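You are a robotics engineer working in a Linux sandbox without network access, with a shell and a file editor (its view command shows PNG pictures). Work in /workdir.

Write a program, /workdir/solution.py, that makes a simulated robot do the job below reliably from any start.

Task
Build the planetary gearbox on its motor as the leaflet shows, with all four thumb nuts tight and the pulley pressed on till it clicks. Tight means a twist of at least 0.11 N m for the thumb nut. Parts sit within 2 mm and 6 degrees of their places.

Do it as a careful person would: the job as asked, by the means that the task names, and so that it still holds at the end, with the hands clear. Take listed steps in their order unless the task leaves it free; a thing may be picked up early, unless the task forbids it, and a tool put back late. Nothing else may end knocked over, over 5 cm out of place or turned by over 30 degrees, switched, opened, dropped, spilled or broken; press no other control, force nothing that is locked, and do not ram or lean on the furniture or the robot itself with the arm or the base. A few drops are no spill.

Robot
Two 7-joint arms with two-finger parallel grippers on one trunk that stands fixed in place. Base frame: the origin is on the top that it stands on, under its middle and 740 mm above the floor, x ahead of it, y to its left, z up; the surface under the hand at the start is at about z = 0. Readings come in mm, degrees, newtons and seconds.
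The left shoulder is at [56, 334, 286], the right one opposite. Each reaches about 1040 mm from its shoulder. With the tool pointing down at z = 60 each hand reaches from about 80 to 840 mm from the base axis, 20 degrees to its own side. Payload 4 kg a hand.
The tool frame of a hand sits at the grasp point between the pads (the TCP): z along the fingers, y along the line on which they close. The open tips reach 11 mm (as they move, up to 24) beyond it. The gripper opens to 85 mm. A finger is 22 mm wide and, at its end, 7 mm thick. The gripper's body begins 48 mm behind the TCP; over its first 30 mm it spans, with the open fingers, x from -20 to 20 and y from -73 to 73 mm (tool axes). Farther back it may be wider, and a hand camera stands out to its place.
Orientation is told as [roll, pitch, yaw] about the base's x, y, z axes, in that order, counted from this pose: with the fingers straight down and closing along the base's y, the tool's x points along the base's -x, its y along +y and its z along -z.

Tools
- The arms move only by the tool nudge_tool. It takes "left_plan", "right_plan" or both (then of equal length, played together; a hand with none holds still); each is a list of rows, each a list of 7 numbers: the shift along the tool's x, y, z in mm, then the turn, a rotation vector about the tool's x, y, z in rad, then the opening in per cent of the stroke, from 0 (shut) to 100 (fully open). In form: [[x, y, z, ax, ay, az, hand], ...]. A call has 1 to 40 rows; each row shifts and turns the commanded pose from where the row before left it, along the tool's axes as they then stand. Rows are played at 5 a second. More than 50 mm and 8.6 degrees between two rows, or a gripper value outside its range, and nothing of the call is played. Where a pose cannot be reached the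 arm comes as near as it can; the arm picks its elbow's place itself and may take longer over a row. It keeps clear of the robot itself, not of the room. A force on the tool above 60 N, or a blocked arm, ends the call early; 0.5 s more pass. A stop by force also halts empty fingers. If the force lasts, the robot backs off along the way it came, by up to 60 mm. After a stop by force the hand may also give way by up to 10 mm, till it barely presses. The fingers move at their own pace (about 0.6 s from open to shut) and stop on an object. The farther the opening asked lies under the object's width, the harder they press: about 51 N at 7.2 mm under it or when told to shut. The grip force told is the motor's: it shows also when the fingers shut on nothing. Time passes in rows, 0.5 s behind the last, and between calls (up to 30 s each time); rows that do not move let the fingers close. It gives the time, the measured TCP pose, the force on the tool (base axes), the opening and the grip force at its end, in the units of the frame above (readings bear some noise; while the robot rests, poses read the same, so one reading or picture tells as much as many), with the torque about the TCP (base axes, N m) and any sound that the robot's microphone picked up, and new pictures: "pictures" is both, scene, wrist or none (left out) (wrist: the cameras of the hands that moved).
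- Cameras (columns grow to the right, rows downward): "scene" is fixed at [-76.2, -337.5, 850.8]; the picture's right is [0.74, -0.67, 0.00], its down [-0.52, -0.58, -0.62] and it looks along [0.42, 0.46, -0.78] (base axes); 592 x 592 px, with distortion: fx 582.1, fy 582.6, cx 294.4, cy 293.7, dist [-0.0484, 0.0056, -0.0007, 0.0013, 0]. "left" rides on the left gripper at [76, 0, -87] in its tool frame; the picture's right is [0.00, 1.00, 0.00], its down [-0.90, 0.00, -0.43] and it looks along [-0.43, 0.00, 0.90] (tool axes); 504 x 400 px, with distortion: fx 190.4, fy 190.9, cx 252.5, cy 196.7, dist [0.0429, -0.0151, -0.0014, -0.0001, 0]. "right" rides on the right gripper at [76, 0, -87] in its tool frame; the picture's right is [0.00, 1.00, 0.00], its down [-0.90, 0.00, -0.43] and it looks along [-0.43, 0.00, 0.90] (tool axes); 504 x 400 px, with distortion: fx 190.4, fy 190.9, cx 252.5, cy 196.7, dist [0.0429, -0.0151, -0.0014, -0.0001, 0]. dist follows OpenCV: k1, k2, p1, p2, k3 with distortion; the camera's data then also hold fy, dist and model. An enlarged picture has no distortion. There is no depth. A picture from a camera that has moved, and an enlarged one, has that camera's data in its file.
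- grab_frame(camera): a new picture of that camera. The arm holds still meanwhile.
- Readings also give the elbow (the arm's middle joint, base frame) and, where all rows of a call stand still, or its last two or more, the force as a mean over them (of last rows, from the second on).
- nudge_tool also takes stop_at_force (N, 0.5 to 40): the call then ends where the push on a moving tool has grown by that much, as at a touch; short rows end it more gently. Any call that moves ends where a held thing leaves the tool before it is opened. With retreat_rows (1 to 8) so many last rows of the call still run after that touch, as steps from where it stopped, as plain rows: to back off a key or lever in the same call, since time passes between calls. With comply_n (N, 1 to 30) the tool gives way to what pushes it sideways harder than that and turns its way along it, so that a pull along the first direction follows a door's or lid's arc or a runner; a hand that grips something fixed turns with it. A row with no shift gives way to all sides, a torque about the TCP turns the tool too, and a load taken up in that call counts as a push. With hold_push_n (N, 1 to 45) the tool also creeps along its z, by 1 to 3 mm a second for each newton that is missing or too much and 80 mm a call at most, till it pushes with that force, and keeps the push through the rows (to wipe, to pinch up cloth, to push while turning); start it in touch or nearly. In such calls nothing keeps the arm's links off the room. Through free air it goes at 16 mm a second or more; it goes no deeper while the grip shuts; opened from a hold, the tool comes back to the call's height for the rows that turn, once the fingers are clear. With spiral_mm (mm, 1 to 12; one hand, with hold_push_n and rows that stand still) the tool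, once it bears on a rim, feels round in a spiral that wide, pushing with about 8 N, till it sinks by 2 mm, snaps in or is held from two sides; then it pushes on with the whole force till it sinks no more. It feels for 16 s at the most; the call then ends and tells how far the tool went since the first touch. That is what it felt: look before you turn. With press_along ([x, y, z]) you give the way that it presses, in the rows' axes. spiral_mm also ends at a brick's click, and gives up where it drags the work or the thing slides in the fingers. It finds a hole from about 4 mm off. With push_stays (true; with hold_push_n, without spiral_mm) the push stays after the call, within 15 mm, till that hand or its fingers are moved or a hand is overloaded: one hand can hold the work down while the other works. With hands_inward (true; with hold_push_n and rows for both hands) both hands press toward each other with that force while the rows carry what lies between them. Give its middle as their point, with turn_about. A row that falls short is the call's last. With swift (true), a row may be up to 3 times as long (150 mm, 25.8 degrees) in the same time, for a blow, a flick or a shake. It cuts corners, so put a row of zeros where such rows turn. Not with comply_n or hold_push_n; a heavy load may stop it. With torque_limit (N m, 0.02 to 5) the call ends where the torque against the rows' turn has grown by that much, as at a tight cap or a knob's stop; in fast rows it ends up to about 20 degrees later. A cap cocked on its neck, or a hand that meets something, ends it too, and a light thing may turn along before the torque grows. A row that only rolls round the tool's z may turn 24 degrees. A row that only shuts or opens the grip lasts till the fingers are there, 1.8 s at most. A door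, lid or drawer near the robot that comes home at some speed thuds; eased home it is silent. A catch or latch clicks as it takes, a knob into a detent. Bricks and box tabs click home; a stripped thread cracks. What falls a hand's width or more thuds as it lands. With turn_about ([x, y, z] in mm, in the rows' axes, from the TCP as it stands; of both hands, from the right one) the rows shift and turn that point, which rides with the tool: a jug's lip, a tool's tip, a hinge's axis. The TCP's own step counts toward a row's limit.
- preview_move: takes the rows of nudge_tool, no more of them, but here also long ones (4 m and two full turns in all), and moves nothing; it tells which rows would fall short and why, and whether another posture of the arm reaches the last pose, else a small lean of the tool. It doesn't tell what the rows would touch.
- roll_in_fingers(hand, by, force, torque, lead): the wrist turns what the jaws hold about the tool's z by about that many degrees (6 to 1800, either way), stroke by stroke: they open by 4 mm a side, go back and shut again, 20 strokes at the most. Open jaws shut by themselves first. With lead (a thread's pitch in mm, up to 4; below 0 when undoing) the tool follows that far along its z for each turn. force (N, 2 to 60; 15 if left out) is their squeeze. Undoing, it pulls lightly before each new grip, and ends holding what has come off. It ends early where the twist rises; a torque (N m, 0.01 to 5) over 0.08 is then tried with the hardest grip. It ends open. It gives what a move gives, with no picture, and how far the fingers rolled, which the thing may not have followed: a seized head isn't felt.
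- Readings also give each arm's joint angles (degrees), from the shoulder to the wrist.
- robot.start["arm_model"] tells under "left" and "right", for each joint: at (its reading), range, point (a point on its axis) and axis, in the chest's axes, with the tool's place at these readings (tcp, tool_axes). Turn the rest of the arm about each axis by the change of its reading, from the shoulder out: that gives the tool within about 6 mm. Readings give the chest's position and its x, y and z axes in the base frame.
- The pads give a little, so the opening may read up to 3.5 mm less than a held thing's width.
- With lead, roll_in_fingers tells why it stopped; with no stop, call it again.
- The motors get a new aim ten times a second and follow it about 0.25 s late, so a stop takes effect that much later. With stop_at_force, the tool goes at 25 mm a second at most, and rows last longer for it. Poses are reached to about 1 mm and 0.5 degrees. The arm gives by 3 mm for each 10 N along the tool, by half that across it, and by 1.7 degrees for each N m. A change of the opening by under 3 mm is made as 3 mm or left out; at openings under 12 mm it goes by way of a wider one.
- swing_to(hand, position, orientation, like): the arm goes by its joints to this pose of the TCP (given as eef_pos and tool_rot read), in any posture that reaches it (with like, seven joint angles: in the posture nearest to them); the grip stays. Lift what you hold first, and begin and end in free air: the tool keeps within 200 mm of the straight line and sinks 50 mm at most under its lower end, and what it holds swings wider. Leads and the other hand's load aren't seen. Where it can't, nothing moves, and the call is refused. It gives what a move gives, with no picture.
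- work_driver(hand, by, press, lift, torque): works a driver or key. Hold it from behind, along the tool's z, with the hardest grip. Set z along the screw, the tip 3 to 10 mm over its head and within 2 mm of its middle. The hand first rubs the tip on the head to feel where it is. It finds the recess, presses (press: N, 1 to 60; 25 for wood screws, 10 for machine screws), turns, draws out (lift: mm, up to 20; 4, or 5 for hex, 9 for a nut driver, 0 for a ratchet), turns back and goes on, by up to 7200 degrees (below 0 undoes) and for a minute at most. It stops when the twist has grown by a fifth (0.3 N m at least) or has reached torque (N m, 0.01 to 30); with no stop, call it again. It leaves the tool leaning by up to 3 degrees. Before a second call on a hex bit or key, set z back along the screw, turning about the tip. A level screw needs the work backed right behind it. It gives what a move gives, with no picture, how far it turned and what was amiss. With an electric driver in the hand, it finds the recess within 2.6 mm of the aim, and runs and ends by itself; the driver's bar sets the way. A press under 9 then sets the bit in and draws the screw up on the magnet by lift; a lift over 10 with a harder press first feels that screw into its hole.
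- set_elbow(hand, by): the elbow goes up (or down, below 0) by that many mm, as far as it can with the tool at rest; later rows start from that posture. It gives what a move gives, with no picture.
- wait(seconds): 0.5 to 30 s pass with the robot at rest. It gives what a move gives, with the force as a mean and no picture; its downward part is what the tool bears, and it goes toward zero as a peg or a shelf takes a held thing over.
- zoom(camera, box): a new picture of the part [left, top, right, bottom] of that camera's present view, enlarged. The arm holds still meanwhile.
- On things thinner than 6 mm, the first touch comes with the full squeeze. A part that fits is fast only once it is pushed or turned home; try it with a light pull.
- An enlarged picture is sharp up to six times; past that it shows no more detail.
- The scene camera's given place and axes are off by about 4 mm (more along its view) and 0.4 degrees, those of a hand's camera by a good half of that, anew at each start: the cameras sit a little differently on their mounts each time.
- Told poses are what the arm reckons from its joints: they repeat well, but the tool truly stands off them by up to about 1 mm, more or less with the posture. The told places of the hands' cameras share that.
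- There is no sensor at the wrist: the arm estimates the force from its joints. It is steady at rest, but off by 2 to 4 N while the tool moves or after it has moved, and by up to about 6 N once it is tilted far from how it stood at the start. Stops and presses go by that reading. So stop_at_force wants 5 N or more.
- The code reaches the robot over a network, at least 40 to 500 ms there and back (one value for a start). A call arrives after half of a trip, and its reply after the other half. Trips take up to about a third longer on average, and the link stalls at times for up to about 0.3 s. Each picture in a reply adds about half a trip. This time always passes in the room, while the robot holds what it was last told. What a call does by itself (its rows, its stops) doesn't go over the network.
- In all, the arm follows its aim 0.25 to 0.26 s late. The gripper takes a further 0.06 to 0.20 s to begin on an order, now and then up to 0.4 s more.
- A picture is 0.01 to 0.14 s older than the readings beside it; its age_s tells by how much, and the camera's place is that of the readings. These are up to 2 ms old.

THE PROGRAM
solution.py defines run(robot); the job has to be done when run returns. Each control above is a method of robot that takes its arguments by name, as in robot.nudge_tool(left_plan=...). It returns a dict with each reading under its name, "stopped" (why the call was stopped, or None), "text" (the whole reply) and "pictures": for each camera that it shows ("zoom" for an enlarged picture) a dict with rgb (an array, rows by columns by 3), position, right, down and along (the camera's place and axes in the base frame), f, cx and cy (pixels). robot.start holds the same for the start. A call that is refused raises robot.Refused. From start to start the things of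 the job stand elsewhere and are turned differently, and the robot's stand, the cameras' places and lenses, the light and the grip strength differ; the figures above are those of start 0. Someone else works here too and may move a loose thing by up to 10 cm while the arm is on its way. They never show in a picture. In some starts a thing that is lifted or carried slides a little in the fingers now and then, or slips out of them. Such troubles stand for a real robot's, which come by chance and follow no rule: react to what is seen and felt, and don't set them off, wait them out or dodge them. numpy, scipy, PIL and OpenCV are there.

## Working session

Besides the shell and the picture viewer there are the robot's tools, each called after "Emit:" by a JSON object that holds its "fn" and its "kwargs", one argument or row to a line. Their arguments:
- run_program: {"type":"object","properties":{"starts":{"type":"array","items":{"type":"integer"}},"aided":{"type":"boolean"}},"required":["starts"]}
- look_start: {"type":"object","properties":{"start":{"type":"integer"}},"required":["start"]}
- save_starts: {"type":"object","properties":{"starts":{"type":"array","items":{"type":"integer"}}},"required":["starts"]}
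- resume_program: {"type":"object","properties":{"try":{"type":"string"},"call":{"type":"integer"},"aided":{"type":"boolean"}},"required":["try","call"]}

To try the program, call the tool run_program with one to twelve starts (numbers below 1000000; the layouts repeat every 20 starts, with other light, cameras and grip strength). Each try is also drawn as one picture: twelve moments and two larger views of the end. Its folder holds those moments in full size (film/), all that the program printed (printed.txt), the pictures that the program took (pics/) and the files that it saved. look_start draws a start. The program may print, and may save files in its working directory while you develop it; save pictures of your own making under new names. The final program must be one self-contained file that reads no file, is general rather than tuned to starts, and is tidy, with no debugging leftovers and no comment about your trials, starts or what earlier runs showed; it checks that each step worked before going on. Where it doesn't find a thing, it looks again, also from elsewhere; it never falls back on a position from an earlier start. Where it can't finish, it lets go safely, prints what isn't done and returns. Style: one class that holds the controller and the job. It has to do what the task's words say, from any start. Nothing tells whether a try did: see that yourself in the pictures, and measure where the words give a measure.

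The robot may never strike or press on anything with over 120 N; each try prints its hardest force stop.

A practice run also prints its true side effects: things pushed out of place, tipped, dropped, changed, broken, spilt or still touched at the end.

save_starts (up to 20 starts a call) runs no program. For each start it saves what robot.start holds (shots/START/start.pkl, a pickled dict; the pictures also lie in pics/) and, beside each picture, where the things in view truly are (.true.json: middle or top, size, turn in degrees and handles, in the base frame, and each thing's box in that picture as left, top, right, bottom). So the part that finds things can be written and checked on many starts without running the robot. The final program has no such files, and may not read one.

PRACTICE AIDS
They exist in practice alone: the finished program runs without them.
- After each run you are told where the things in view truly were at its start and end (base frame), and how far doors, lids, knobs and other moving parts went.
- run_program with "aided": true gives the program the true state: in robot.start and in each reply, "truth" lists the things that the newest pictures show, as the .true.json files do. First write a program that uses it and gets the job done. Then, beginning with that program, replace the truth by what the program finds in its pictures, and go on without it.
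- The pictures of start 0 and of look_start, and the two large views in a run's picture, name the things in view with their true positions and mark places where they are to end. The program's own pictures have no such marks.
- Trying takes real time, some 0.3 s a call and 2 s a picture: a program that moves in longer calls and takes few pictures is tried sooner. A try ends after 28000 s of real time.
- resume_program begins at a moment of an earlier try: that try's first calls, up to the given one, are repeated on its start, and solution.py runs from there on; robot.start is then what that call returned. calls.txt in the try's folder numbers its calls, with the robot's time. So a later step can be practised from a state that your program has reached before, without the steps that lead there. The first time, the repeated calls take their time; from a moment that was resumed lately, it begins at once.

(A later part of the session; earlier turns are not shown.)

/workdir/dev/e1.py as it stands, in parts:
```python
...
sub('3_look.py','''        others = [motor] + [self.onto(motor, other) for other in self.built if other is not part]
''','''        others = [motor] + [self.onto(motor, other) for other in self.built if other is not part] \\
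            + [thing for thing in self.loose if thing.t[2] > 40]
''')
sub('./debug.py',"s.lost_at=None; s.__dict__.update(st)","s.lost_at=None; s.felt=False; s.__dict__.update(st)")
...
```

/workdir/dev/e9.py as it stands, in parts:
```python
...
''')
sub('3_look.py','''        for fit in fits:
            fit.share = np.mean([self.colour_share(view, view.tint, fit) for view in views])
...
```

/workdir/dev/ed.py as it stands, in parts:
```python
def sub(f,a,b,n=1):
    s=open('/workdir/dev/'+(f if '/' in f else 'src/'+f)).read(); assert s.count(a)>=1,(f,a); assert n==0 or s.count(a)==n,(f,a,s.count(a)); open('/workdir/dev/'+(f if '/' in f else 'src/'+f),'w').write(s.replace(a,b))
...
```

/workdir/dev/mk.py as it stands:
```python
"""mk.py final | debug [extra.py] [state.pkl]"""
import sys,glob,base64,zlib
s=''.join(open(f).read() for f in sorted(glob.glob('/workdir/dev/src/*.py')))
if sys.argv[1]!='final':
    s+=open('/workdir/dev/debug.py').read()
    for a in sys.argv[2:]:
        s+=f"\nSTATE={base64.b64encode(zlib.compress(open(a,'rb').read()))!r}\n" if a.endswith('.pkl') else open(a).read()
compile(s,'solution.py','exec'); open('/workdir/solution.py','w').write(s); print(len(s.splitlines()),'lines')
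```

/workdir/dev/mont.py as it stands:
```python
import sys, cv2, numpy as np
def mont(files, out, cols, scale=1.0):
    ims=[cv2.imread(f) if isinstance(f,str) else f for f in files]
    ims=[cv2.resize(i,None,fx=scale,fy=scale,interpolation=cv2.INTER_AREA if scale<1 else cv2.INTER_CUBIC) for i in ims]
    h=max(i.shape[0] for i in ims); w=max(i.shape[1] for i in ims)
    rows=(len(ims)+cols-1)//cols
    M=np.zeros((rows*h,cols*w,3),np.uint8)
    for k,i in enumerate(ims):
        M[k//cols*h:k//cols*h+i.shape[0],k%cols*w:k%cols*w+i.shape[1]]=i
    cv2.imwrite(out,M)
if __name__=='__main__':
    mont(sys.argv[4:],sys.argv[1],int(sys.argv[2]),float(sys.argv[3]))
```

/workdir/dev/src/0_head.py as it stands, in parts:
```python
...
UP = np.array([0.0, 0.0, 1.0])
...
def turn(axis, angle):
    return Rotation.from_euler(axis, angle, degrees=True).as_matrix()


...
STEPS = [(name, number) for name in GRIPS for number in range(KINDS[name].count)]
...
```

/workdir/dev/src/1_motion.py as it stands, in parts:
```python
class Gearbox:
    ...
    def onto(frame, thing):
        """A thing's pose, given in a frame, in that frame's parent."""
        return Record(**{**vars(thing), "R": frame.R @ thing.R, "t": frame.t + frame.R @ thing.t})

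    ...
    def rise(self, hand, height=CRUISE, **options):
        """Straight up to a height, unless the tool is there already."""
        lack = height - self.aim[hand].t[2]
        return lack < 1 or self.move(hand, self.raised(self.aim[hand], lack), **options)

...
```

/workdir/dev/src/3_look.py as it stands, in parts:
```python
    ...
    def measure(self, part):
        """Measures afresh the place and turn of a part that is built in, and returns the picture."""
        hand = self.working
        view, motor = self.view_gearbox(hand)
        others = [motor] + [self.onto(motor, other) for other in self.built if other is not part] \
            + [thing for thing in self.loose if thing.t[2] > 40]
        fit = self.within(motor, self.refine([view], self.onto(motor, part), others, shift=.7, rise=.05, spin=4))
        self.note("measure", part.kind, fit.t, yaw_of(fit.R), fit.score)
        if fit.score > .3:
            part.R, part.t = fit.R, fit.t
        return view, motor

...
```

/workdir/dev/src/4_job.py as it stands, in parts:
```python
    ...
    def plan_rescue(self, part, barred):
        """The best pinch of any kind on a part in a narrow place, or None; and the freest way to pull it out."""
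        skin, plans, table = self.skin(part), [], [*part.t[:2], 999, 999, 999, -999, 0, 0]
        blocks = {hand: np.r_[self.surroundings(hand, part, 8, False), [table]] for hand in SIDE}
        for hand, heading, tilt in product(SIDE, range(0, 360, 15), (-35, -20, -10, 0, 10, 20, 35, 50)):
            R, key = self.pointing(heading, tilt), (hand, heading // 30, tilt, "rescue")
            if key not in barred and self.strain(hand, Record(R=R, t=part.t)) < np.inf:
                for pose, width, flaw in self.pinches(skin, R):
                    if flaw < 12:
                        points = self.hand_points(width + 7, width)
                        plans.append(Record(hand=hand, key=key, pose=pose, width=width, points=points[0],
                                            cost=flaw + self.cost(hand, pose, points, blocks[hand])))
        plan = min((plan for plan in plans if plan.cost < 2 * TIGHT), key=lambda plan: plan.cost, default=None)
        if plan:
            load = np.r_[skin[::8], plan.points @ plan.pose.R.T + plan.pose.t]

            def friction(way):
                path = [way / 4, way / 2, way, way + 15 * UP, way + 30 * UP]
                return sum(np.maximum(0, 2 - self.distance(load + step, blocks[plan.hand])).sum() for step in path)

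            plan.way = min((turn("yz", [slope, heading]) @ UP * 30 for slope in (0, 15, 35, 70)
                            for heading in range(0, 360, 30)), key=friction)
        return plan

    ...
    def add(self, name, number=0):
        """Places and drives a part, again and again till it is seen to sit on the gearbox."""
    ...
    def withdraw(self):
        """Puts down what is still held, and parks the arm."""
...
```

```bash
cd /workdir/dev; sed -n 261,500p src/4_job.py; cat debug.py; cat x8.py; cat x7.py; cat sum.sh drops.sh
```

```text
        want = self.carrying(Record(R=place.R, t=np.r_[place.t[:2], self.motor_for[hand].t[2] + height]))
        self.move(hand, want, step=3, stop_at_force=15)
        self.note("   line", self.tool(hand).t - want.t, np.degrees(Rotation.from_matrix(self.tool(hand).R @ want.R.T).as_rotvec()))

    def bring(self, plan, goal):
        """Carries the held part over its goal; returns its place there, or None."""
        hand, period = plan.hand, KINDS[goal.kind].period or 2.5
        place = self.onto(self.motor_for[hand], goal)
        turns = np.arange(0, 360, period)
        seats = self.seat_costs(hand, goal, plan.offset)
        place.R = turn("z", turns[seats[np.rint((plan.turned + turns) / 2.5).astype(int) % 144].argmin()]) @ place.R
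        over = self.carrying(self.raised(place, FITS[goal.kind].entry + 9 - goal.t[2]))
        if not self.travel(hand, over):
            return None
        self.move(hand, self.raised(over, 30))
        self.move(hand, over, step=5, stop_at_force=12)
        self.check_hold(hand)
        return place

    def lower(self, hand, place, fit):
        """Feels the held part down over its place; tells whether it went on far enough."""
        height, axes = fit.entry + 1, self.aim[hand].R
        outward = np.copysign(1, (place.t - self.motor.t) @ axes[:, 0])
        for i, (x, y, spin) in enumerate(TRIES):
            trial = Record(R=turn("z", spin * fit.play) @ place.R, t=place.t + axes @ [x * outward, y, 0])
            self.line_up(hand, trial, height)
            self.move(hand, self.raised(self.aim[hand], fit.stop - 3 - height), step=2.5, stop_at_force=fit.push)
            depth = self.depth(hand)
            self.note("   lower", (x, y, spin), depth, self.reply[hand + "_contact_force"], self.reply["stopped"] and "stopped")
            if depth < fit.enough or i > 1 and depth < fit.at_least:
                self.felt = depth < fit.seat + 1.2
                return True
            height = depth + 2.5
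        return False

    def insert(self, hand, place):
        """Puts the held part on its place; tells whether it went on far enough to be let go."""
        motor = self.motor_for[hand]
        if place.kind == "planet":      # its teeth would catch on the sun gear's hub, so a gap passes that first
            bearing = np.degrees(np.arctan2(*(place.t - motor.t)[1::-1]))
            shy = Record(R=turn("z", wrap(bearing + 15 - yaw_of(place.R), 30)) @ place.R,
                         t=place.t + np.r_[polar(.4, bearing), 0])
            return self.lower(hand, shy, FITS["planet"]) and self.lower(hand, place, FITS["mesh"])
        if not self.lower(hand, place, FITS[place.kind]):
            return False
        if place.kind == "carrier":     # its bore would catch on the sun gear's teeth, so it is stirred past their top
            for i in range(16):
                self.line_up(hand, Record(R=place.R, t=place.t + np.r_[polar(1.3, 150 * i), 0]), 66.2 - .14 * i)
            return self.lower(hand, place, FITS["round sun"])
        if place.kind == "plate":       # it turns the carrier back to where the leaflet has it
            askew = wrap(yaw_of(motor.R.T @ place.R), 120)
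            self.move(hand, Record(R=turn("z", -askew) @ self.aim[hand].R, t=self.tool(hand).t + UP))
        return True

    def let_go(self, hand):
        """Opens the fingers a little, draws them off the gearbox and opens them wide."""
        held, self.held = self.held, None
        if held:
            self.grip(hand, held.width + (3.5 if held.kind == "planet" else 6))
        for _ in range(2):
            self.rise(hand, HOVER, step=5, stop_at_force=15)
        self.grip(hand, 70)

    def hover(self, goal):
        """Brings the empty hand that has the most room there over a goal, and returns it."""
        costs = {hand: self.seat_costs(hand, goal, 0) + (hand != self.working) / 2 for hand in SIDE}
        for hand in sorted(SIDE, key=lambda hand: costs[hand].min()):
            place = self.onto(self.motor_for[hand], goal)
            pose = Record(R=self.pointing(yaw_of(place.R) + 2.5 * costs[hand].argmin()), t=np.r_[place.t[:2], HOVER])
            if costs[hand].min() < np.inf and self.travel(hand, pose) and self.move(hand, pose):
                return hand
        raise RuntimeError(f"no hand reaches the place of the {goal.kind}")

    def press(self, hand, part):
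        """Pushes a part down with the finger tips; tells whether it was felt or heard to go home."""
        press = PRESSES[part.kind]
        self.grip(hand, press.opening)
        idle, reach = np.array(self.reply[hand + "_contact_force"]), KINDS[part.kind].height + self.tip(press.opening)
        self.move(hand, Record(R=self.aim[hand].R, t=part.t + (reach + 3) * UP), step=5, stop_at_force=10)
        spins = [k * press.wriggle for k in (1, -2, 1) if press.wriggle]
        for _ in range(20):
            force, tool, aim = self.reply[hand + "_contact_force"] - idle, self.tool(hand), self.aim[hand]
            down = tool.t[2] - reach - self.motor_for[hand].t[2] < FITS[part.kind].seat + 1.2
            firm = force[2] > press.firm
            self.note("   press", tool.t[2] - reach, force[2], self.reply.get("heard"), force[:2], (tool.t - part.t)[:2])
            if self.clicked or firm and (down or not spins):
                break
            aside = .8 * (part.t - tool.t + .15 * force)[:2]             # the arm bends sideways under the load
            deeper = np.clip((press.firm + 4 - force[2]) / 3.3, .5, 8)
            self.move(hand, Record(R=turn("z", spins.pop() if firm else 0) @ aim.R, t=aim.t + np.r_[aside, -deeper]), step=1.5)
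        return self.clicked if part.kind == "pulley" else down

    def straddle(self, hand, nut, heading):
        """Sets the open fingers on either side of a nut on its stud."""
        pose = self.grip_pose(nut, heading)
        self.rise(hand, HOVER)
        self.swing(hand, self.raised(pose, HOVER - pose.t[2]))
        self.opening[hand] = GRIPS["nut"].width + 8
        self.move(hand, pose, step=5, stop_at_force=10)

    def roll(self, hand, by, force, torque):
        """Turns the nut between the fingers; returns by how much, and whether the torque was reached."""
        self.reply = self.robot.roll_in_fingers(hand=hand, by=by, force=force, torque=torque, lead=.8)
        self.aim[hand], self.opening[hand], self.held = self.tool(hand), self.reply[hand + "_width"], None
        self.note("   roll", self.reply["fingers rolled"], self.reply["strokes"], self.reply["stopped"], self.aim[hand].t, self.reply.get("heard"))
        return self.reply["fingers rolled"], "twist" in (self.reply["stopped"] or "")

    def screw(self, hand, place):
        """Runs the nut between the fingers down its stud; tells whether it then stands firm against a hard grip."""
        heading, stops = yaw_of(self.aim[hand].R @ DOWN) + 180, 0
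        if not any(self.roll(hand, 1800, 15, .13)[1] for _ in range(3)):
            return False
        for _ in range(6):
            self.straddle(hand, place, heading)
            rolled, tight = self.roll(hand, 90, 50, .18)
            stops += tight
            if tight and rolled < 5 or stops > 1:
                return True
        return False

    def drive(self, part, goal):
        """Presses or screws home a part that sits loosely on its shaft or pin."""
        hand = self.hover(goal)
        part = self.onto(self.motor_for[hand], part)
        if part.kind == "nut":
            self.straddle(hand, self.raised(self.onto(self.motor_for[hand], goal), max(0, part.t[2] - goal.t[2] - 1)),
                          yaw_of(self.aim[hand].R @ DOWN) + 180)
            self.felt = self.screw(hand, self.onto(self.motor_for[hand], goal))
        else:
            self.felt = self.press(hand, part)
        self.let_go(hand)

    def place(self, goal):
        """Fetches a part and puts it on the gearbox; one that will not go on is put down and taken anew."""
        self.felt = self.clicked = False
        for _ in range(3):
            plan = self.fetch(goal)
            hand, place = plan.hand, self.bring(plan, goal)
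            if place and self.insert(hand, place):
                if goal.kind == "nut":
                    self.felt = self.screw(hand, place)
                return self.let_go(hand)
            self.set_down(hand)
        raise RuntimeError(f"the {goal.kind} does not go on")

    # ------------------------------------------------------------------ the job

    def goal(self, name, number):
        """Where a part belongs, in the motor's frame. The carrier may have turned, so it is measured for that."""
        at, yaw = STUDS[number] if name == "nut" else (0, 0), 0
        if name in ("planet", "plate"):
            carrier, tool = self.built[1], self.aim[self.working].t
            if np.linalg.norm(tool - self.motor.t - HOVER * UP) > 30:
                self.hover(Record(kind="pulley", R=np.eye(3), t=FITS["pulley"].seat * UP))
            self.measure(carrier)
            at, yaw = carrier.t[:2], yaw_of(carrier.R) + 120 * number
        if name == "planet":
            at, yaw = at + polar(15.75, yaw), yaw + ((self.tooth - yaw) * 33 + 180) / 12
        return Record(kind=name, R=turn("z", yaw), t=np.r_[at, FITS[name].seat])

    @staticmethod
    def started(part, goal):
        """Whether a part is on the shaft or pins of its goal, though perhaps not home."""
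        return np.linalg.norm((part.t - goal.t)[:2]) < 3 and tilt_of(part.R) < 12 \
            and goal.t[2] - 3.5 < part.t[2] < FITS[part.kind].entry + .5

    def seated(self, part, goal):
        """Whether a part is seen at its goal. One that can be driven must also have been felt to go home."""
        slack = 3.5 if self.felt else 0 if part.kind in (*PRESSES, "nut") else 2
        return self.started(part, goal) and abs(part.t[2] - goal.t[2]) < slack and tilt_of(part.R) < 5 \
            and (part.kind != "carrier" or abs(wrap(yaw_of(part.R), 120)) < 4)

    def add(self, name, number=0):
        """Places and drives a part, again and again till it is seen to sit on the gearbox."""
        patience = 5 if name in ("bearing", "pulley") else 2 if name in (*PRESSES, "nut") else 0
        goal, drives, self.felt, self.clicked = self.goal(name, number), 0, False, False
        for _ in range(14):
            part = self.choose(name)
            seen = self.within(self.assembly(self.working)[0], part)
            if self.seated(seen, goal):
                self.forget(part)
                self.built.append(Record(kind=name, R=turn("z", yaw_of(seen.R)), t=np.r_[seen.t[:2], goal.t[2]]))
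                return
            try:
                if self.started(seen, goal) and drives < patience:
                    self.forget(part)
                    self.drive(seen, goal)
                    drives += 1
                else:
                    self.place(goal)
                    drives = 0
                goal = self.goal(name, number) if name == "planet" else goal
                seen = self.inspect(self.working, goal)
                self.note("inspect", name, seen.t - goal.t, tilt_of(seen.R), yaw_of(seen.R), seen.score, self.felt)
                part = self.onto(self.motor_for[self.working], seen)
                pressable = name in PRESSES and drives < patience and self.started(seen, goal)
                if seen.score > .3 and (self.seated(seen, goal) or pressable):
                    self.loose.append(Record(**vars(part), merit=1))
                    continue
                self.lost_at = self.motor.t + 80 * UP
            except InterruptedError:
                self.note("LOST", name, self.lost_at)
            self.hunt(name)
            goal = self.goal(name, number)
        raise RuntimeError(f"the {name} does not go to its place")

    def build(self):
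        self.take_stock()
        for hand in SIDE:
            self.calibrate(hand)
        for name, number in STEPS:
            self.add(name, number)
            if name == "ring":
                self.tooth = self.tooth_phase(self.built[-1])

    def withdraw(self):
        """Puts down what is still held, and parks the arm."""
        if self.held:
            with suppress(RuntimeError, InterruptedError):
                self.set_down(self.working)
        if self.held:
            with suppress(InterruptedError):
                self.move(self.working, self.raised(self.aim[self.working], -self.aim[self.working].t[2]),
                          step=5, stop_at_force=7)
        if self.working:
            self.let_go(self.working)
            self.park(self.working)

    def run(self):
        try:
            self.build()
        except Exception as trouble:
            print(f"Stopped, as {trouble}. Not built in:", ", ".join(name for name, _ in STEPS[len(self.built):]))
        else:
            print("The gearbox is built: the nuts are tight and the pulley has clicked home.")
        self.withdraw()


def run(robot):
    Gearbox(robot).run()


# ---- development wrapper (not part of the final program)
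import pickle, traceback, time, os, base64, zlib
np.set_printoptions(precision=2, suppress=True, linewidth=250)
TRUE={'sun gear':'sun','planet carrier':'carrier','ring gear':'ring','planet gear':'planet','output plate':'plate','gearbox cover':'cover','output bearing':'bearing','thumb nut':'nut','belt pulley':'pulley'}
class Spy:
    def __init__(s, robot, log):
        s.r=robot; s.log=log; s.n=0; s.truth=None; s.Refused=robot.Refused; s.start=robot.start
    def __getattr__(s, name):
        f=getattr(s.r,name)
        def call(**k):
            try: o=f(**k)
            except s.Refused as e:
                s.log.write(f'      REFUSED {name} {str(e)[:400]}\n'); raise
            s.n+=1
            if 'truth' in o and name=='zoom': s.truth=o['truth']
            h=k.get('hand') or k.get('camera') or ('left' if 'left_plan' in k else 'right')
            opts={a:b for a,b in k.items() if a not in('left_plan','right_plan','hand','camera','position','orientation','like','box')}
            if h+'_eef_pos' in o:
                s.log.write(f"      #{s.n} t{o['t']:.0f} {name[:5]} {h[0]} {o[h+'_eef_pos']} {o[h+'_tool_rot']} F{o[h+'_contact_force']} w{o[h+'_width']}/{o[h+'_grip_force']:.0f} J{np.round(o[h+'_joint angles']).astype(int).tolist()} {opts or ''} {o['stopped'] or ''} {o.get('heard') or ''}\n")
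            s.text.write(f'#{s.n} {name} {k}\n{o.get("text")}\n')
            s.log.flush()
            return o
        return call
class Debug(Gearbox):
    def __init__(s, robot):
        s.log=open('log.txt','w'); spy=Spy(robot,s.log); spy.text=open('text.txt','w'); s.pics=0; s.lastview=None
        if STATE:
            st=pickle.loads(zlib.decompress(base64.b64decode(STATE))); spy.n=st.pop('n')
            s.robot,s.reply=spy,robot.start
            s.models={name: s.make_model(b) for name,b in SHAPES.items()}
            s.lost_at=None; s.felt=False; s.__dict__.update(st)
            for c in s.camera.values(): c.wood=getattr(c,'wood',None)
        else: super().__init__(spy)
    def note(s,*w):
        s.log.write(' '.join(f'{x:.2f}' if isinstance(x,(float,np.floating)) else str(x) for x in w)+'\n'); s.log.flush()
    def save(s,tag=''):
        st={k:v for k,v in s.__dict__.items() if k not in('robot','reply','models','log','lastview','view') and not callable(v)}; st['n']=s.robot.n
        pickle.dump(st,open(f'state_{s.robot.n}.pkl','wb')); s.note('== state',s.robot.n,tag)
    def zoom(s,hand,box):
        v=super().zoom(hand,box); s.pics+=1; v.n=s.robot.n; v.im=None; s.lastview=v
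        pickle.dump(dict(rgb=v.rgb,R=v.R,t=v.t,f=v.f,centre=v.centre,told=v.told,tool=s.tool(hand),fingers=s.fingers(hand),held=s.held,truth=s.robot.truth,motor=s.motor_for.get(hand),built=s.built),open(f'v{v.n:03d}.pkl','wb'))
        cv2.imwrite(f'v{v.n:03d}.jpg',v.rgb[:,:,::-1])
        return v
    def refine(s,views,thing,others=(),**k):
        fit=super().refine(views,thing,others,**k)
        for view in views: s.overlay(view,fit,others)
        return fit
    def overlay(s,view,fit,others):
        if hasattr(view,'n'):
            if view.im is None: view.im={}
            view.im[fit.kind]=s.edges(view,fit,others)[1]
            im=(255*(view.rgb[:,:,::-1]/255.)**.7).astype(np.uint8).copy()
            for px in view.im.values():
                for u in px: cv2.circle(im,tuple(np.rint(u).astype(int)),0,(255,255,0),-1)
            cv2.putText(im,f'{view.n} '+' '.join(view.im),(4,16),0,.5,(255,255,255),1)
            cv2.imwrite(f'v{view.n:03d}.jpg',im,[cv2.IMWRITE_JPEG_QUALITY,92])
    def true(s,kind,t):
        c=[x for x in s.robot.truth or [] if TRUE.get(x['name'])==kind]
        if c:
            x=min(c,key=lambda x:np.linalg.norm(np.array(x['centre'][:2])-t[:2])); s.note('      true',kind,x['centre'],'yaw',x['yaw'],'tilt',x['tilt'],x['foot_top_z'])
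    def calibrate(s,hand):
        vs=super().calibrate(hand); e=s.camera[hand].error; m=s.motor_for[hand]
        s.note('cal',hand,e[:3],np.degrees(e[3:]),'motor',m.t,yaw_of(m.R),'res',[((f:=s.refine([v],m)).t-m.t).round(2).tolist()+[round(float(f.score),2)] for v in vs])
    def take_stock(s):
        super().take_stock(); s.note('found',' '.join(f'{t.kind}{t.t[:2].round().astype(int).tolist()}{t.merit:.2f}' for t in s.loose))
    def examine(s,name,point,reach):
        o=super().examine(name,point,reach); s.true(name,point); return o
    def check(s,hand,part,reach):
        o=super().check(hand,part,reach); s.true(part.kind,part.t); return o
    def inspect(s,hand,goal,*a,**k):
        o=super().inspect(hand,goal,*a,**k); s.true(goal.kind,s.onto(s.motor_for[hand],goal).t); return o
    def check_hold(s,hand):
        o=super().check_hold(hand); T=s.tool(hand); p=s.onto(T,s.held)
        c=[x for x in s.robot.truth or [] if TRUE.get(x['name'])==p.kind]
        if c:
            x=min(c,key=lambda x:np.linalg.norm(np.array(x['centre'])-p.t)); s.note('      true in hand',(np.array(x['centre'])-p.t-p.R[:,2]*KINDS[p.kind].height/2)@T.R,'tilt',x['tilt'],'yaw',wrap(x['yaw']+90-yaw_of(p.R),KINDS[p.kind].period or 360),'w',s.reply[hand+'_width'])
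        return o
    def add(s,name,*a,**k):
        s.save(name); return super().add(name,*a,**k)
STATE=None
def run(robot):
    g=Debug(robot)
    try: main(g)
    except Exception: g.note(traceback.format_exc()); print(traceback.format_exc().splitlines()[-1])
    g.save('end')
def main(g): g.build(); g.withdraw()
def main(g):
    rng=np.random.default_rng(int(abs(g.reply['left_eef_pos'][0]*1000+g.reply['right_eef_pos'][1]*77))+len(g.built)+SEED)
    done=set(); orig=g.bring
    def bring(plan,goal):
        if len(g.built) in done or rng.random()>PROB: done.add(len(g.built)); return orig(plan,goal)
        done.add(len(g.built)); hand=plan.hand
        place=g.onto(g.motor_for[hand],goal); R=g.aim[hand].R
        if rng.random()<GEAR:
            period=KINDS[goal.kind].period or 2.5; turns=np.arange(0,360,period); seats=g.seat_costs(hand,goal,plan.offset)
            place.R=turn('z',turns[seats[np.rint((plan.turned+turns)/2.5).astype(int)%144].argmin()])@place.R
            pose=g.carrying(g.raised(place,FITS[goal.kind].entry+9-goal.t[2]))
            pose.t=pose.t+np.r_[rng.normal(0,1,2)*rng.choice([1,3,12]),rng.uniform(0,CRUISE-pose.t[2])]; mode='gear'; shift=np.zeros(3)
            if np.linalg.norm((pose.t-place.t)[:2])>4: pose.t[2]=max(pose.t[2],140)
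        else:
            u=rng.uniform(0,.7); t=g.aim[hand].t*(1-u)+place.t*u; t[2]=rng.uniform(150,190)
            pose=Record(R=R@turn('y',rng.uniform(-25,25)),t=t); mode='table'; shift=np.r_[polar(rng.uniform(0,25),rng.uniform(0,360)),0]
            if g.strain(hand,pose)==np.inf: pose.R=R
        if not g.travel(hand,pose): return orig(plan,goal)
        g.move(hand,pose,stop_at_force=12)
        g.opening[hand]=g.held.width+8; g.held=None
        g.move(hand,Record(R=pose.R,t=pose.t+3*shift),step=max(1,np.linalg.norm(shift))); g.grip(hand,g.opening[hand])
        g.lost_at=pose.t+2*shift; g.note('DROP',goal.kind,mode,pose.t-place.t*[1,1,0])
        raise InterruptedError
    g.bring=bring
    if g.motor is None:
        g.take_stock()
        for hand in SIDE: g.calibrate(hand)
    for name,number in STEPS[len(g.built):]:
        g.add(name,number)
        if name=='ring': g.tooth=g.tooth_phase(g.built[-1])
    g.withdraw()
SEED,PROB,GEAR=0,1,.5
def main(g):
    g.loose=[p for p in g.loose if p.kind!='cover']; g.lost_at=np.array([84.,-35,100])
    g.add('cover'); g.withdraw()
#!/bin/bash
# short summary of a run's logs
for d in /workdir/runs/$1_start*; do echo -n "${d##*start}: "; grep -v '^      #' $d/log.txt | awk '
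/== state/{printf " %s", substr($4,1,4) "@" $3} /^   lower/{printf " %.0f%s", $5, ($NF=="stopped"?"s":"")}
/^inspect/{s=substr($0,index($0,"[")+1); gsub(/\]/," ",s); split(s,a," "); printf "(%.1f/%.2f)", a[3], a[6]}
/^plan/{printf ($0 ~ /direct=False/ ? "T" : "")} /^LOST/{printf " LOST"} /^   roll/{printf " r%d", $2} /^   press/{if(p!=NR-1)printf " P"; p=NR} /^examine/{printf " X"} /Error/{printf " %s", $0}
END{print ""}'; done
#!/bin/bash
# per part: drop, what examine found against the truth, plans
for d in /workdir/runs/$1_start*; do echo "-- ${d##*/}"; grep -v '^      #' $d/log.txt | python3 -c "
import sys,re,numpy as np
num=lambda s:[float(x) for x in re.findall(r'-?\d+\.?\d*(?:e-?\d+)?',s)]
out='';L=sys.stdin.read().splitlines()
for i,l in enumerate(L):
    if l.startswith('== state'): out+='\n'+l.split()[3][:4]+'@'+l.split()[2]
    elif l.startswith('DROP'): out+=' D'+l.split()[2][0]
    elif l.startswith('LOST') and not L[i-1].startswith('DROP'): out+=' LOST'
    elif l.startswith('examine'):
        v=num(l); t=num(L[i+1]) if i+1<len(L) and L[i+1].startswith('      true') else None
        ok=v[8]>=.25 and v[9]>=.08
        e=np.linalg.norm(np.array(t[:3])-v[3:6]) if t else 99
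        out+=' X(z%.0f t%.0f s%.2f%s)'%(v[5],v[6],v[8],'' if e<2.5 and abs(t[4]-v[6])<8 else ' WRONG e%.0f t%s'%(e,t and t[4])) if ok else ' x'+('!' if t and np.linalg.norm(np.array(t[:2])-v[:2])<20 else '')
    elif l.startswith('plan'): out+=' '+('T' if 'False' in l else 'd')
    elif l.startswith('sweep'): out+=' SW'+('0' if 'None' in l else '')
    elif l.startswith('   press') and not L[i-1].startswith('   press'): out+=' P'
    elif l.startswith('   lower'): out+=' %.0f'%num(l)[3]
    elif l.startswith('   roll') and not L[i-1].startswith('   roll'): out+=' R'
    elif re.match(r'\w*Error',l): out+=' '+l
print(out.strip().replace('\n',' | '))"; done
```

```bash
cd /workdir/dev; ls ../runs | tail -12; for s in 0 2 7 16; do ls ../runs/031_start$s | grep state | tr '\n' ' '; echo; grep -v '^      #' ../runs/031_start$s/log.txt | tail -14 | cut -c1-200 | grep -v '^ *File\|^    '; done; cat lib.py; cat ed.py
```

```text
028_start8
029_start13
029_start16
029_start17
029_start18
029_start19
029_start6
030_start6
031_start0
031_start16
031_start2
031_start7
state_46.pkl state_77.pkl 
RuntimeError: the sun cannot be taken

== state 77 end
state_138.pkl state_210.pkl state_244.pkl state_311.pkl state_364.pkl state_46.pkl 
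RuntimeError: the planet cannot be taken

== state 364 end
state_141.pkl state_229.pkl state_284.pkl state_331.pkl state_398.pkl state_49.pkl state_536.pkl 
RuntimeError: the planet cannot be taken

== state 536 end
state_215.pkl state_325.pkl state_49.pkl state_565.pkl 
RuntimeError: no ring is to be found

== state 565 end
import glob,time,sys,pickle
exec(''.join(open(f).read() for f in sorted(glob.glob('/workdir/dev/src/*.py'))))
from mont import mont
np.set_printoptions(precision=2,suppress=True,linewidth=200)
def G():
    g=Gearbox.__new__(Gearbox); g.models={k:g.make_model(b) for k,b in SHAPES.items()}; g.motor=None; return g
def V(g,run,n):
    d=pickle.load(open(f'/workdir/runs/{run}/v{n:03d}.pkl','rb')); v=g.make_view(d['rgb'],d['R'],d['t'],d['f'],d['centre']); v.d=Record(**d); v.fingers=d['fingers']; v.wood=g.table_tone(v.rgb,None); return v
def draw(g,v,things,others=(),k=1):
    im=cv2.resize((255*(v.rgb[:,:,::-1]/255.)**.6).astype(np.uint8),None,fx=k,fy=k,interpolation=cv2.INTER_CUBIC)
    for t in things:
        for u in g.edges(v,t,others)[1]: cv2.circle(im,tuple(np.rint((u+.5)*k-.5).astype(int)),0 if k<2 else 1,(255,255,0),-1)
    return im
def sub(f,a,b,n=1):
    s=open('/workdir/dev/'+(f if '/' in f else 'src/'+f)).read(); assert s.count(a)>=1,(f,a); assert n==0 or s.count(a)==n,(f,a,s.count(a)); open('/workdir/dev/'+(f if '/' in f else 'src/'+f),'w').write(s.replace(a,b))
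def span(f,a,b,new):
    """replace from the start of a up to the start of b (None: the end)"""
    s=open('/workdir/dev/src/'+f).read(); i=s.index(a); j=s.index(b,i+1) if b else len(s); open('/workdir/dev/src/'+f,'w').write(s[:i]+new+s[j:])
```

```bash
cd /workdir/dev; cat > x9.py <<'E'
def main(g):
    name,number=STEPS[len(g.built)]
    g.rise(g.working)
    g.add(name,number); g.withdraw()
E
python mk.py debug x9.py ../runs/031_start0/state_77.pkl; tail -3 ../runs/031_start0/calls.txt
```

```text
1648 lines
75 155.7 s swing_to
76 156.9 s nudge_tool
77 157.0 s zoom
```

Emit:
{"fn": "resume_program", "kwargs": {
  "try": "031_start0",
  "call": 77,
  "aided": true
}}

```text
start 0: the program ran to its end; ended at 284 s after 58 calls; force stops 0; side effects: none; picture: runs/032_start0/film.png
truly, at the start (base frame, mm): sun gear middle [308.0, 227.0, 9.0], turned -111.0 degrees; planet carrier middle [219.0, 263.0, 14.0], turned 12.0 degrees; ring gear middle [185.0, 27.0, 9.0], turned -80.0 degrees; planet gear middle [299.0, 356.0, 9.0], turned 60.0 degrees; planet gear middle [157.0, 220.0, 9.0], turned -6.0 degrees; planet gear middle [140.0, 106.0, 9.0], turned 160.0 degrees; output plate middle [384.0, 122.0, 17.0], turned 25.0 degrees; gearbox cover middle [448.0, 14.0, 12.0], turned -66.0 degrees; output bearing middle [310.0, -65.0, 15.0], turned -90.0 degrees; thumb nut middle [363.0, -43.0, 7.0], turned 51.0 degrees; thumb nut middle [442.0, -112.0, 7.0], turned 33.0 degrees; thumb nut middle [144.0, -154.0, 7.0], turned 62.0 degrees; thumb nut middle [291.0, -254.0, 7.0], turned -21.0 degrees; belt pulley middle [337.0, -160.0, 9.0], turned -161.0 degrees; leaflet middle [616.0, 22.0, 133.0], turned -90.0 degrees
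truly, at the end (base frame, mm): sun gear middle [320.0, 60.0, 65.0], turned -121.0 degrees; planet carrier middle [219.0, 263.0, 14.0], turned 12.0 degrees; ring gear middle [185.0, 27.0, 9.0], turned -80.0 degrees; planet gear middle [299.0, 356.0, 9.0], turned 60.0 degrees; planet gear middle [157.0, 220.0, 9.0], turned -6.0 degrees; planet gear middle [140.0, 106.0, 9.0], turned 160.0 degrees; output plate middle [384.0, 122.0, 17.0], turned 25.0 degrees; gearbox cover middle [448.0, 14.0, 12.0], turned -66.0 degrees; output bearing middle [310.0, -65.0, 15.0], turned -90.0 degrees; thumb nut middle [363.0, -43.0, 7.0], turned 51.0 degrees; thumb nut middle [442.0, -112.0, 7.0], turned 33.0 degrees; thumb nut middle [144.0, -154.0, 7.0], turned 62.0 degrees; thumb nut middle [291.0, -254.0, 7.0], turned -21.0 degrees; belt pulley middle [337.0, -160.0, 9.0], turned -161.0 degrees
```

```bash
cd /workdir/dev; grep -v '^      #' ../runs/032_start0/log.txt | cut -c1-220; python mk.py debug x9.py ../runs/031_start2/state_364.pkl
```

```text
== state 78 sun
plan sun [308.07  90.19  12.41] 89.19 right 0 0 direct=False 941.67 951.54
sweep ('right', 4, -20, 'rescue') [-21.66  44.88  32.31] 15.36 3.79 [ 8.6  14.9  24.57]
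rescue off [-0.57  0.23  0.61]
grip 16.00
released 9.39 [429.81 299.13   2.07]
traces [(array([430., 301.]), 0.6)]
examine sun [429.51 300.54   8.49] found [427.65 300.17   9.03] 1.44 85.36 0.53 0.42 [100, 104, 108]
      true sun [428.0, 300.0, 9.0] yaw -76.00 tilt 0 [0.0, 17.0]
plan sun [427.71 300.38   0.54] 0.00 left 270 0 direct=True 0.00 0.00
check sun [427.75 300.34   0.54] 85.82 0.57 0.83
      true sun [428.0, 300.0, 9.0] yaw -76.00 tilt 0 [0.0, 17.0]
check sun [427.21 300.51   0.54] 85.79 0.62 0.77
      true sun [428.0, 300.0, 9.0] yaw -76.00 tilt 0 [0.0, 17.0]
take sun off [-0.23 -0.27  0.79]
grip 11.10 36.80
hold sun moved [0.   0.46 0.04] tilt 0.08 spin 1.01 0.59 | free [-1.18  0.43  1.85] 0.40 0.62
      true in hand [1.09 0.53 0.4 ] tilt 0 yaw 7.20 w 11.10
hold sun moved [0.05 0.46 0.01] tilt 0.13 spin -2.02 0.59 | free [-0.31  0.57  0.5 ] 0.54 0.60
      true in hand [1.1  0.33 0.29] tilt 0 yaw 10.02 w 11.10
   line [-0.01  0.16 -0.59] [ 0.12  0.12 -0.15]
   lower (0, 0, 0) 56.51 [-1.6, 4.3, 12.5] None
   fits [(56.1, 0.71), (56.3, 0.71), (57.0, 0.68), (76.8, 0.17)]
      true sun [320.0, 60.0, 65.0] yaw -121.00 tilt 0 [56.0, 73.0]
inspect sun [0.04 0.06 0.26] 0.66 -1.53 0.71 True
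== state 135 end
1648 lines
```

Emit:
{"fn": "resume_program", "kwargs": {
  "try": "031_start2",
  "call": 364,
  "aided": true
}}

```text
start 2: the program ran to its end; ended at 2508 s after 869 calls; force stops 0; side effects: none; picture: runs/033_start2/film.png
truly, at the start (base frame, mm): sun gear middle [477.0, 157.0, 9.0], turned 46.0 degrees; planet carrier middle [429.0, -81.0, 14.0], turned 65.0 degrees; ring gear middle [373.0, 373.0, 9.0], turned -32.0 degrees; planet gear middle [368.0, 147.0, 9.0], turned -64.0 degrees; planet gear middle [178.0, 309.0, 9.0], turned -101.0 degrees; planet gear middle [447.0, 16.0, 9.0], turned -29.0 degrees; output plate middle [477.0, 265.0, 17.0], turned 159.0 degrees; gearbox cover middle [216.0, 28.0, 12.0], turned -1.0 degrees; output bearing middle [310.0, -115.0, 15.0], turned -90.0 degrees; thumb nut middle [287.0, -259.0, 7.0], turned 123.0 degrees; thumb nut middle [357.0, -247.0, 7.0], turned -92.0 degrees; thumb nut middle [455.0, 95.0, 7.0], turned 6.0 degrees; thumb nut middle [270.0, -174.0, 7.0], turned 61.0 degrees; belt pulley middle [401.0, 67.0, 9.0], turned 119.0 degrees; leaflet middle [608.0, -19.0, 133.0], turned -92.0 degrees
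truly, at the end (base frame, mm): sun gear middle [320.0, 10.0, 65.0], turned -149.0 degrees; planet carrier middle [424.0, -207.0, 14.0], turned 136.0 degrees; ring gear middle [320.0, 10.0, 59.0], turned -90.0 degrees; planet gear middle [412.0, -218.0, 15.0], turned -143.0 degrees; planet gear middle [311.0, 24.0, 63.0], turned 39.0 degrees; planet gear middle [493.0, -15.0, 9.0], turned -38.0 degrees; output plate middle [477.0, 265.0, 17.0], turned 159.0 degrees; gearbox cover middle [216.0, 28.0, 12.0], turned -1.0 degrees; output bearing middle [310.0, -115.0, 15.0], turned -90.0 degrees; thumb nut middle [287.0, -259.0, 7.0], turned 123.0 degrees; thumb nut middle [357.0, -247.0, 7.0], turned -92.0 degrees; thumb nut middle [455.0, 95.0, 7.0], turned 6.0 degrees; thumb nut middle [270.0, -174.0, 7.0], turned 61.0 degrees; belt pulley middle [401.0, 67.0, 9.0], turned 119.0 degrees
```

```bash
cd /workdir/dev; ls ../runs | tail -3; grep -v '^      #' ../runs/033_start2/log.txt | cut -c1-200 | head -70
```

```text
031_start7
032_start0
033_start2
== state 365 planet
measure carrier [ 0.22  0.45 50.02] -1.19 0.76
plan planet [323.07  -4.91  73.48] 178.92 left 135 -42 direct=False 12928.61 12949.44
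sweep ('right', 1, 0, 'rescue') [ -4.71 -20.34  93.21] 19.70 10.28 [ 7.76  0.   28.98]
rescue off [-0.06 -0.1   0.56]
grip 21.10
released 136.79 [403.3  -93.98  37.46]
traces [(array([389., -76.]), 0.38), (array([396., -92.]), 0.41)]
examine planet [395.67 -92.27   8.77] found [397.13 -95.09   7.99] 178.83 176.32 0.40 0.32 [391, 395, 399]
      true planet [396.0, -96.0, 15.0] yaw -154.00 tilt 0 [6.0, 23.0]
plan planet [397.1  -94.92  16.49] 178.83 right 105 -42 direct=False 0.28 21.09
check planet [397.7  -96.15  16.49] 176.82 0.48 0.82
      true planet [396.0, -96.0, 15.0] yaw -154.00 tilt 0 [6.0, 23.0]
check planet [397.64 -97.55  16.47] 175.72 0.38 0.74
      true planet [396.0, -96.0, 15.0] yaw -154.00 tilt 0 [6.0, 23.0]
take planet off [-4.3  -0.68 -4.65]
traces [(array([393., -74.]), 0.42), (array([399., -92.]), 0.44)]
examine planet [399.08 -92.47   9.84] found [397.9  -94.32   8.  ] 179.12 176.85 0.42 0.34 [414, 418, 422]
      true planet [396.0, -95.0, 15.0] yaw -153.00 tilt 0 [6.0, 23.0]
plan planet [397.79 -94.4   16.5 ] 179.12 right 120 -42 direct=False 0.27 21.30
check planet [397.98 -95.75  16.5 ] 176.80 0.48 0.82
      true planet [396.0, -95.0, 15.0] yaw -153.00 tilt 0 [6.0, 23.0]
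check planet [397.49 -95.92  16.52] 176.19 0.41 0.77
      true planet [396.0, -95.0, 15.0] yaw -153.00 tilt 0 [6.0, 23.0]
take planet off [-10.95  -0.67 -12.39]
traces [(array([388., -70.]), 0.34), (array([396., -90.]), 0.41)]
examine planet [396.41 -90.12   8.87] found [397.33 -92.38   8.24] 178.08 177.59 0.42 0.34 [437, 441, 445]
      true planet [396.0, -94.0, 15.0] yaw -153.00 tilt 0 [6.0, 23.0]
plan planet [397.43 -92.64  16.73] 178.08 left 15 -42 direct=False 0.29 21.74
check planet [395.41 -93.51  16.73] 177.96 0.43 0.82
      true planet [396.0, -94.0, 15.0] yaw -153.00 tilt 0 [6.0, 23.0]
check planet [393.97 -93.92  16.72] 177.81 0.31 0.76
      true planet [396.0, -94.0, 15.0] yaw -153.00 tilt 0 [6.0, 23.0]
take planet off [-15.22  -0.84 -16.87]
traces [(array([409., -76.]), -0.01)]
traces [(array([394., -79.]), 0.35)]
examine planet [393.81 -78.75   9.84] found [396.17 -92.79   8.67] 178.24 178.62 0.40 0.32 [468, 472, 476]
      true planet [392.0, -76.0, 15.0] yaw 105.00 tilt 180 [6.0, 23.0]
plan planet [396.24 -93.04  17.17] 178.24 left 225 -35 direct=False 0.34 21.86
sweep ('right', 0, 0, 'rescue') [  74.49 -101.72   25.98] 20.22 1.00 [ 0.  0. 30.]
rescue off [ -0.4   -0.12 -21.67]
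traces [(array([389., -75.]), 0.43)]
examine planet [389.42 -74.72   9.98] found [399.02 -77.93   9.88] 149.63 -28.15 0.28 0.20 [492, 496, 500]
      true planet [392.0, -76.0, 15.0] yaw 106.00 tilt 180 [6.0, 23.0]
plan planet [395.23 -75.9   17.21] 149.63 right 0 -21 direct=False 0.02 17.96
check planet [391.43 -74.63  17.21] -30.26 0.34 0.79
      true planet [392.0, -76.0, 15.0] yaw 106.00 tilt 180 [6.0, 23.0]
check planet [389.81 -76.14  17.22] -30.95 0.19 0.85
      true planet [392.0, -76.0, 15.0] yaw 106.00 tilt 180 [6.0, 23.0]
traces [(array([391., -74.]), 0.49)]
examine planet [390.84 -73.7    8.6 ] found [395.03 -80.01  12.27] 72.77 -76.63 0.27 0.23 [513, 517, 521]
      true planet [392.0, -76.0, 15.0] yaw 106.00 tilt 180 [6.0, 23.0]
plan planet [393.15 -72.11   9.75] 72.77 right 0 -14 direct=False 0.25 6.25
check planet [393.71 -73.02   9.75] -77.77 0.28 0.77
      true planet [392.0, -76.0, 15.0] yaw 106.00 tilt 180 [6.0, 23.0]
check planet [392.83 -71.58   9.75] -77.68 0.31 0.84
      true planet [392.0, -76.0, 15.0] yaw 106.00 tilt 180 [6.0, 23.0]
take planet off [-1.18 -2.29 -3.4 ]
grip 20.50 22.80
hold planet moved [-3.   -0.13  0.74] tilt 71.99 spin -1.14 0.32 | free [-2.31  0.04 -0.62] 73.09 0.34
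      true in hand [ 0.27  1.73 -2.44] tilt 179 yaw 2.42 w 20.50
released 0.45 [ 415.03 -179.44    8.73]
traces [(array([ 424., -170.]), 0.61), (array([ 416., -220.]), 0.43)]
examine planet [ 423.88 -169.64   11.03] found [ 424.94 -169.15   10.99] 91.23 -87.38 0.56 0.50 [545, 549, 553]
      true planet [423.0, -170.0, 10.0] yaw -178.00 tilt 90 [-3.0, 24.0]
plan planet [ 424.55 -160.66   11.17] 91.23 right 0 -35 direct=False 0.03 7.53
check planet [ 424.88 -162.32   11.16] -87.81 0.74 0.89
      true planet [423.0, -170.0, 10.0] yaw -178.00 tilt 90 [-3.0, 24.0]
check planet [ 424.19 -162.96   11.1 ] -87.88 0.55 0.63
      true planet [423.0, -170.0, 10.0] yaw -178.00 tilt 90 [-3.0, 24.0]
```

```bash
cd /workdir/dev; grep -v '^      #' ../runs/033_start2/log.txt | cut -c1-200 | grep -v '^check\|^      true\|^traces\|^hold' | tail -n +30 | cut -c1-120 | tail -42; grep -A12 '^sweep' ../runs/033_start2/log.txt | head -16 | cut -c1-190
```

```text
   line [-0.54 -0.29 -0.19] [-0.15 -0.04  0.15]
   lower (-0.8, 0, -1) 65.82 [0.4, -1.9, 0.9] stopped
measure carrier [-0.38  1.48 50.01] -0.84 0.29
   fits [(44.9, 0.33), (69.1, 0.36), (75.2, 0.35), (77.2, 0.33), (77.4, 0.31)]
inspect planet [ 0.77  0.06 13.1 ] 0.95 -170.26 0.36 False
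   press 72.07 2.00 None [-0.2 -1. ] [-0.72  0.34]
   press 65.27 1.30 None [-1.4 -1.2] [ 0.28 -0.06]
   press 62.47 9.50 None [-2.  -1.1] [ 0.58 -0.06]
   press 55.97 6.50 None [ 1.5 -2.8] [ 0.08 -0.46]
   press 55.27 16.00 None [-1.1 -5.6] [ 0.08 -0.36]
   press 54.97 20.40 None [-1.4 -5.5] [ 0.18 -0.36]
measure carrier [-0.43  0.54 50.01] 2.64 0.33
   fits [(60.4, 0.26), (65.5, 0.26), (65.9, 0.26), (66.7, 0.26), (83.9, 0.25)]
inspect planet [0.58 0.2  9.49] 1.16 161.51 0.26 True
examine planet [321.52   9.01  80.05] found [324.03  26.24  72.55] 108.22 -79.88 0.42 0.38 [1101, 1105, 1109]
measure carrier [-0.13  0.94 50.01] -0.27 0.20
plan planet [322.61  34.19  75.21] 108.22 left 0 28 direct=False 2902.06 2922.27
sweep ('left', 0, -10, 'rescue') [  1.65  18.35 104.82] 10.41 7.00 [ 0.  0. 30.]
rescue off [-0.29  0.3  -0.19]
examine planet [321.52   9.01  80.05] found [321.14  26.33  71.53] 116.34 -87.65 0.50 0.44 [1129, 1133, 1137]
plan planet [320.83  33.94  75.3 ] 116.34 left 0 21 direct=False 1601.20 1620.59
sweep ('right', 3, -10, 'rescue') [ -0.64  13.49 105.11] 14.53 6.62 [ 6.72  3.88 28.98]
rescue off [ 0.26 -0.08  0.32]
grip 10.90
released 84.46 [316.39 134.65  11.51]
examine planet [328.5  148.39  13.45] found [335.64 145.84  10.36] 118.68 -22.38 0.51 0.45 [1160, 1164, 1168]
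plan planet [328.74 148.68  14.44] 118.68 right 0 -35 direct=False 0.10 11.54
take planet off [0.11 0.37 0.08]
grip 19.80 23.20
released 22.80 [356.46 252.81   7.41]
examine planet [355.68 250.81   8.42] found [353.87 249.74   9.11] 0.29 47.01 0.64 0.52 [1195, 1199, 1203]
plan planet [353.87 249.78   0.61] 0.00 left 302.50 0 direct=True 0.01 0.01
take planet off [-0.09 -0.17  0.54]
grip 12.80 22.80
   line [-0.14  0.29 -0.02] [-0.12  0.32 -0.34]
   lower (0, 0, 0) 68.88 [1.9, 0.6, -0.5] None
   line [-0.12  0.13 -0.32] [-0.01  0.26  0.03]
   lower (0, 0, 0) 56.18 [-1.1, 1.8, 10.0] None
measure carrier [-0.12  0.3  50.01] 3.29 0.26
   fits [(57.9, 0.52), (60.4, 0.5), (58.7, 0.56), (68.1, 0.34), (84.0, 0.24)]
inspect planet [0.03 0.01 2.74] 1.19 -173.35 0.56 True
== state 1233 end
sweep ('right', 1, 0, 'rescue') [ -4.71 -20.34  93.21] 19.70 10.28 [ 7.76  0.   28.98]
      #369 t671 nudge l [320.4, 10.5, 190.6] [-0.3, 0.0, 89.9] F[-0.6, -0.9, -3.3] w85.1/0 J[50, 21, -1, 103, 1, 55, 39]   
      #370 t674 swing l [299.9, 325.3, 400.3] [-0.2, 0.0, -179.7] F[-0.1, -1.6, -2.0] w85.1/0 J[1, -10, 0, 98, 0, 92, -1]   
      #371 t675 swing l [169.8, 324.9, 449.7] [0.0, 0.2, -179.8] F[1.3, -2.0, -1.0] w85.1/0 J[2, -27, 0, 99, 0, 108, -2]   
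      #372 t677 swing r [300.3, -325.4, 399.9] [0.1, -0.3, -179.9] F[3.1, 0.2, -0.7] w70.1/0 J[1, -10, 0, 98, 0, 92, -1]   
      #373 t680 swing r [316.8, -11.2, 189.4] [0.1, 0.1, -135.2] F[2.9, -2.0, 0.1] w70.1/0 J[50, 21, -2, 104, 1, 55, -7]   
      #374 t681 nudge r [316.9, -11.4, 189.5] [0.1, 0.2, -135.2] F[2.1, -2.6, 2.4] w26.9/0 J[50, 21, -2, 104, 1, 55, -7]   
      #375 t682 nudge r [317.2, -11.4, 172.9] [0.1, 0.1, -135.3] F[0.7, -0.9, 0.5] w26.9/0 J[50, 22, -2, 105, 1, 52, -7] {'stop_at_force': 12}  
      #376 t687 nudge r [316.7, -11.3, 92.7] [0.1, 0.1, -135.3] F[1.5, -1.3, 0.5] w26.9/0 J[50, 30, -2, 111, 2, 38, -8] {'stop_at_force': 10}  
rescue off [-0.06 -0.1   0.56]
      #377 t692 nudge r [316.6, -11.2, 93.9] [0.1, 0.2, -134.7] F[0.7, -2.2, 3.4] w21.1/39 J[50, 30, -2, 111, 2, 38, -7]   
grip 21.10
      #378 t695 nudge r [323.8, -11.5, 122.2] [0.0, 0.0, -135.1] F[1.1, -0.5, -1.6] w21.1/39 J[49, 28, -2, 108, 1, 44, -7] {'stop_at_force': 25}  
--
sweep ('right', 0, 0, 'rescue') [  74.49 -101.72   25.98] 20.22 1.00 [ 0.  0. 30.]
      #477 t890 nudge l [307.1, -26.0, 190.5] [-0.2, -0.2, 69.5] F[1.3, 0.0, -2.2] w85.1/0 J[53, 24, -3, 99, 2, 57, 54]   
```

```bash
cd /workdir/dev; for d in ../runs/02[6-9]_* ../runs/03[01]_*; do echo -n "${d##*/}: "; grep '^measure' $d/log.txt | awk '{printf "%s%s ", substr($2,1,1), $NF}'; echo; done; echo; grep '^measure' ../runs/033_start2/log.txt | awk '{printf "%s ", $NF}'
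```

```text
026_start2: 
027_start1: r0.63 c0.84 c0.74 c0.82 c0.67 c0.73 c0.80 c0.60 c0.65 c0.72 
027_start11: r0.67 c0.78 c0.62 c0.63 c0.70 c0.68 c0.72 c0.80 c0.61 c0.65 
027_start12: r0.67 c0.83 c0.61 c0.68 c0.74 c0.63 c0.72 c0.71 c0.78 c0.59 c0.63 
027_start14: r0.63 c0.78 c0.68 c0.75 c0.67 c0.72 c0.77 c0.60 c0.66 
027_start15: r0.66 c0.76 c0.64 c0.70 c0.62 c0.60 c0.66 c0.56 c0.64 
027_start5: r0.65 c0.82 c0.69 c0.74 c0.64 c0.66 c0.63 c0.68 
027_start6: r0.66 c0.81 c0.69 c0.77 c0.69 c0.66 c0.69 c0.73 c0.65 c0.65 c0.74 c0.62 
027_start8: r0.66 c0.84 c0.69 c0.74 c0.71 c0.67 c0.71 c0.79 c0.58 c0.58 c0.58 c0.68 c0.67 c0.73 
028_start8: c0.75 c0.80 c0.80 c0.78 c0.81 c0.78 c0.79 c0.79 c0.80 c0.78 
029_start13: r0.66 c0.70 c0.66 c0.71 c0.58 c0.61 c0.58 c0.63 
029_start16: 
029_start17: r0.66 c0.74 c0.64 c0.68 c0.57 c0.63 c0.53 c0.57 
029_start18: r0.64 c0.85 c0.73 c0.78 c0.75 c0.81 c0.67 c0.73 
029_start19: r0.65 c0.71 c0.76 c0.82 c0.71 c0.79 c0.69 c0.74 
029_start6: r0.68 c0.82 c0.81 c0.68 c0.75 c0.70 c0.76 c0.67 c0.75 
030_start6: 
031_start0: 
031_start16: 
031_start2: r0.63 c0.79 c0.81 c0.63 c0.71 c0.75 
031_start7: r0.67 c0.78 c0.76 c0.68 c0.72 c0.73 c0.65 c0.72 c0.61 

0.76 0.22 0.29 0.31 0.28 0.26 0.32 0.28 0.26 0.28 0.25 0.29 0.29 0.29 0.33 0.20 0.26 
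```

```bash
cd /workdir/dev; cat > e12.py <<'E'
from ed import *
sub('4_job.py','''            plan.way = min((turn("yz", [slope, heading]) @ UP * 30 for slope in (0, 15, 35, 70)
                            for heading in range(0, 360, 30)), key=friction)''','''            on_pin = part.t[2] > 45 and abs(part.R[2, 2]) > .94          # it would jam in a slanting pull
            plan.way = min((turn("yz", [slope, heading]) @ UP * 30 for slope in ((0,) if on_pin else (0, 15, 35, 70))
                            for heading in range(0, 360, 30)), key=friction)''')
sub('3_look.py','''        others = [motor] + [self.onto(motor, other) for other in self.built if other is not part] \\
            + [thing for thing in self.loose if thing.t[2] > 40]
''','''        strays = [thing for thing in self.loose if thing.t[2] > 40]
        others = [motor] + [self.onto(motor, other) for other in self.built if other is not part] + strays
''')
sub('3_look.py','''        if fit.score > .3:
            part.R, part.t = fit.R, fit.t
        return view, motor''','''        if fit.score > .38:
            part.R, part.t = fit.R, fit.t
        elif sure and not strays:
            del self.built[[other.kind for other in self.built].index(part.kind):]
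            raise RuntimeError(f"the {part.kind} has left its place")
        return view, motor''')
E
grep -n "self.goal(\|self.measure(" src/*.py
```

```text
src/3_look.py:278:        (view, motor), angles = self.measure(ring), np.arange(0, 360, 1.0)
src/4_job.py:415:            self.measure(carrier)
src/4_job.py:436:        goal, drives, self.felt, self.clicked = self.goal(name, number), 0, False, False
src/4_job.py:452:                goal = self.goal(name, number) if name == "planet" else goal
src/4_job.py:464:            goal = self.goal(name, number)
```

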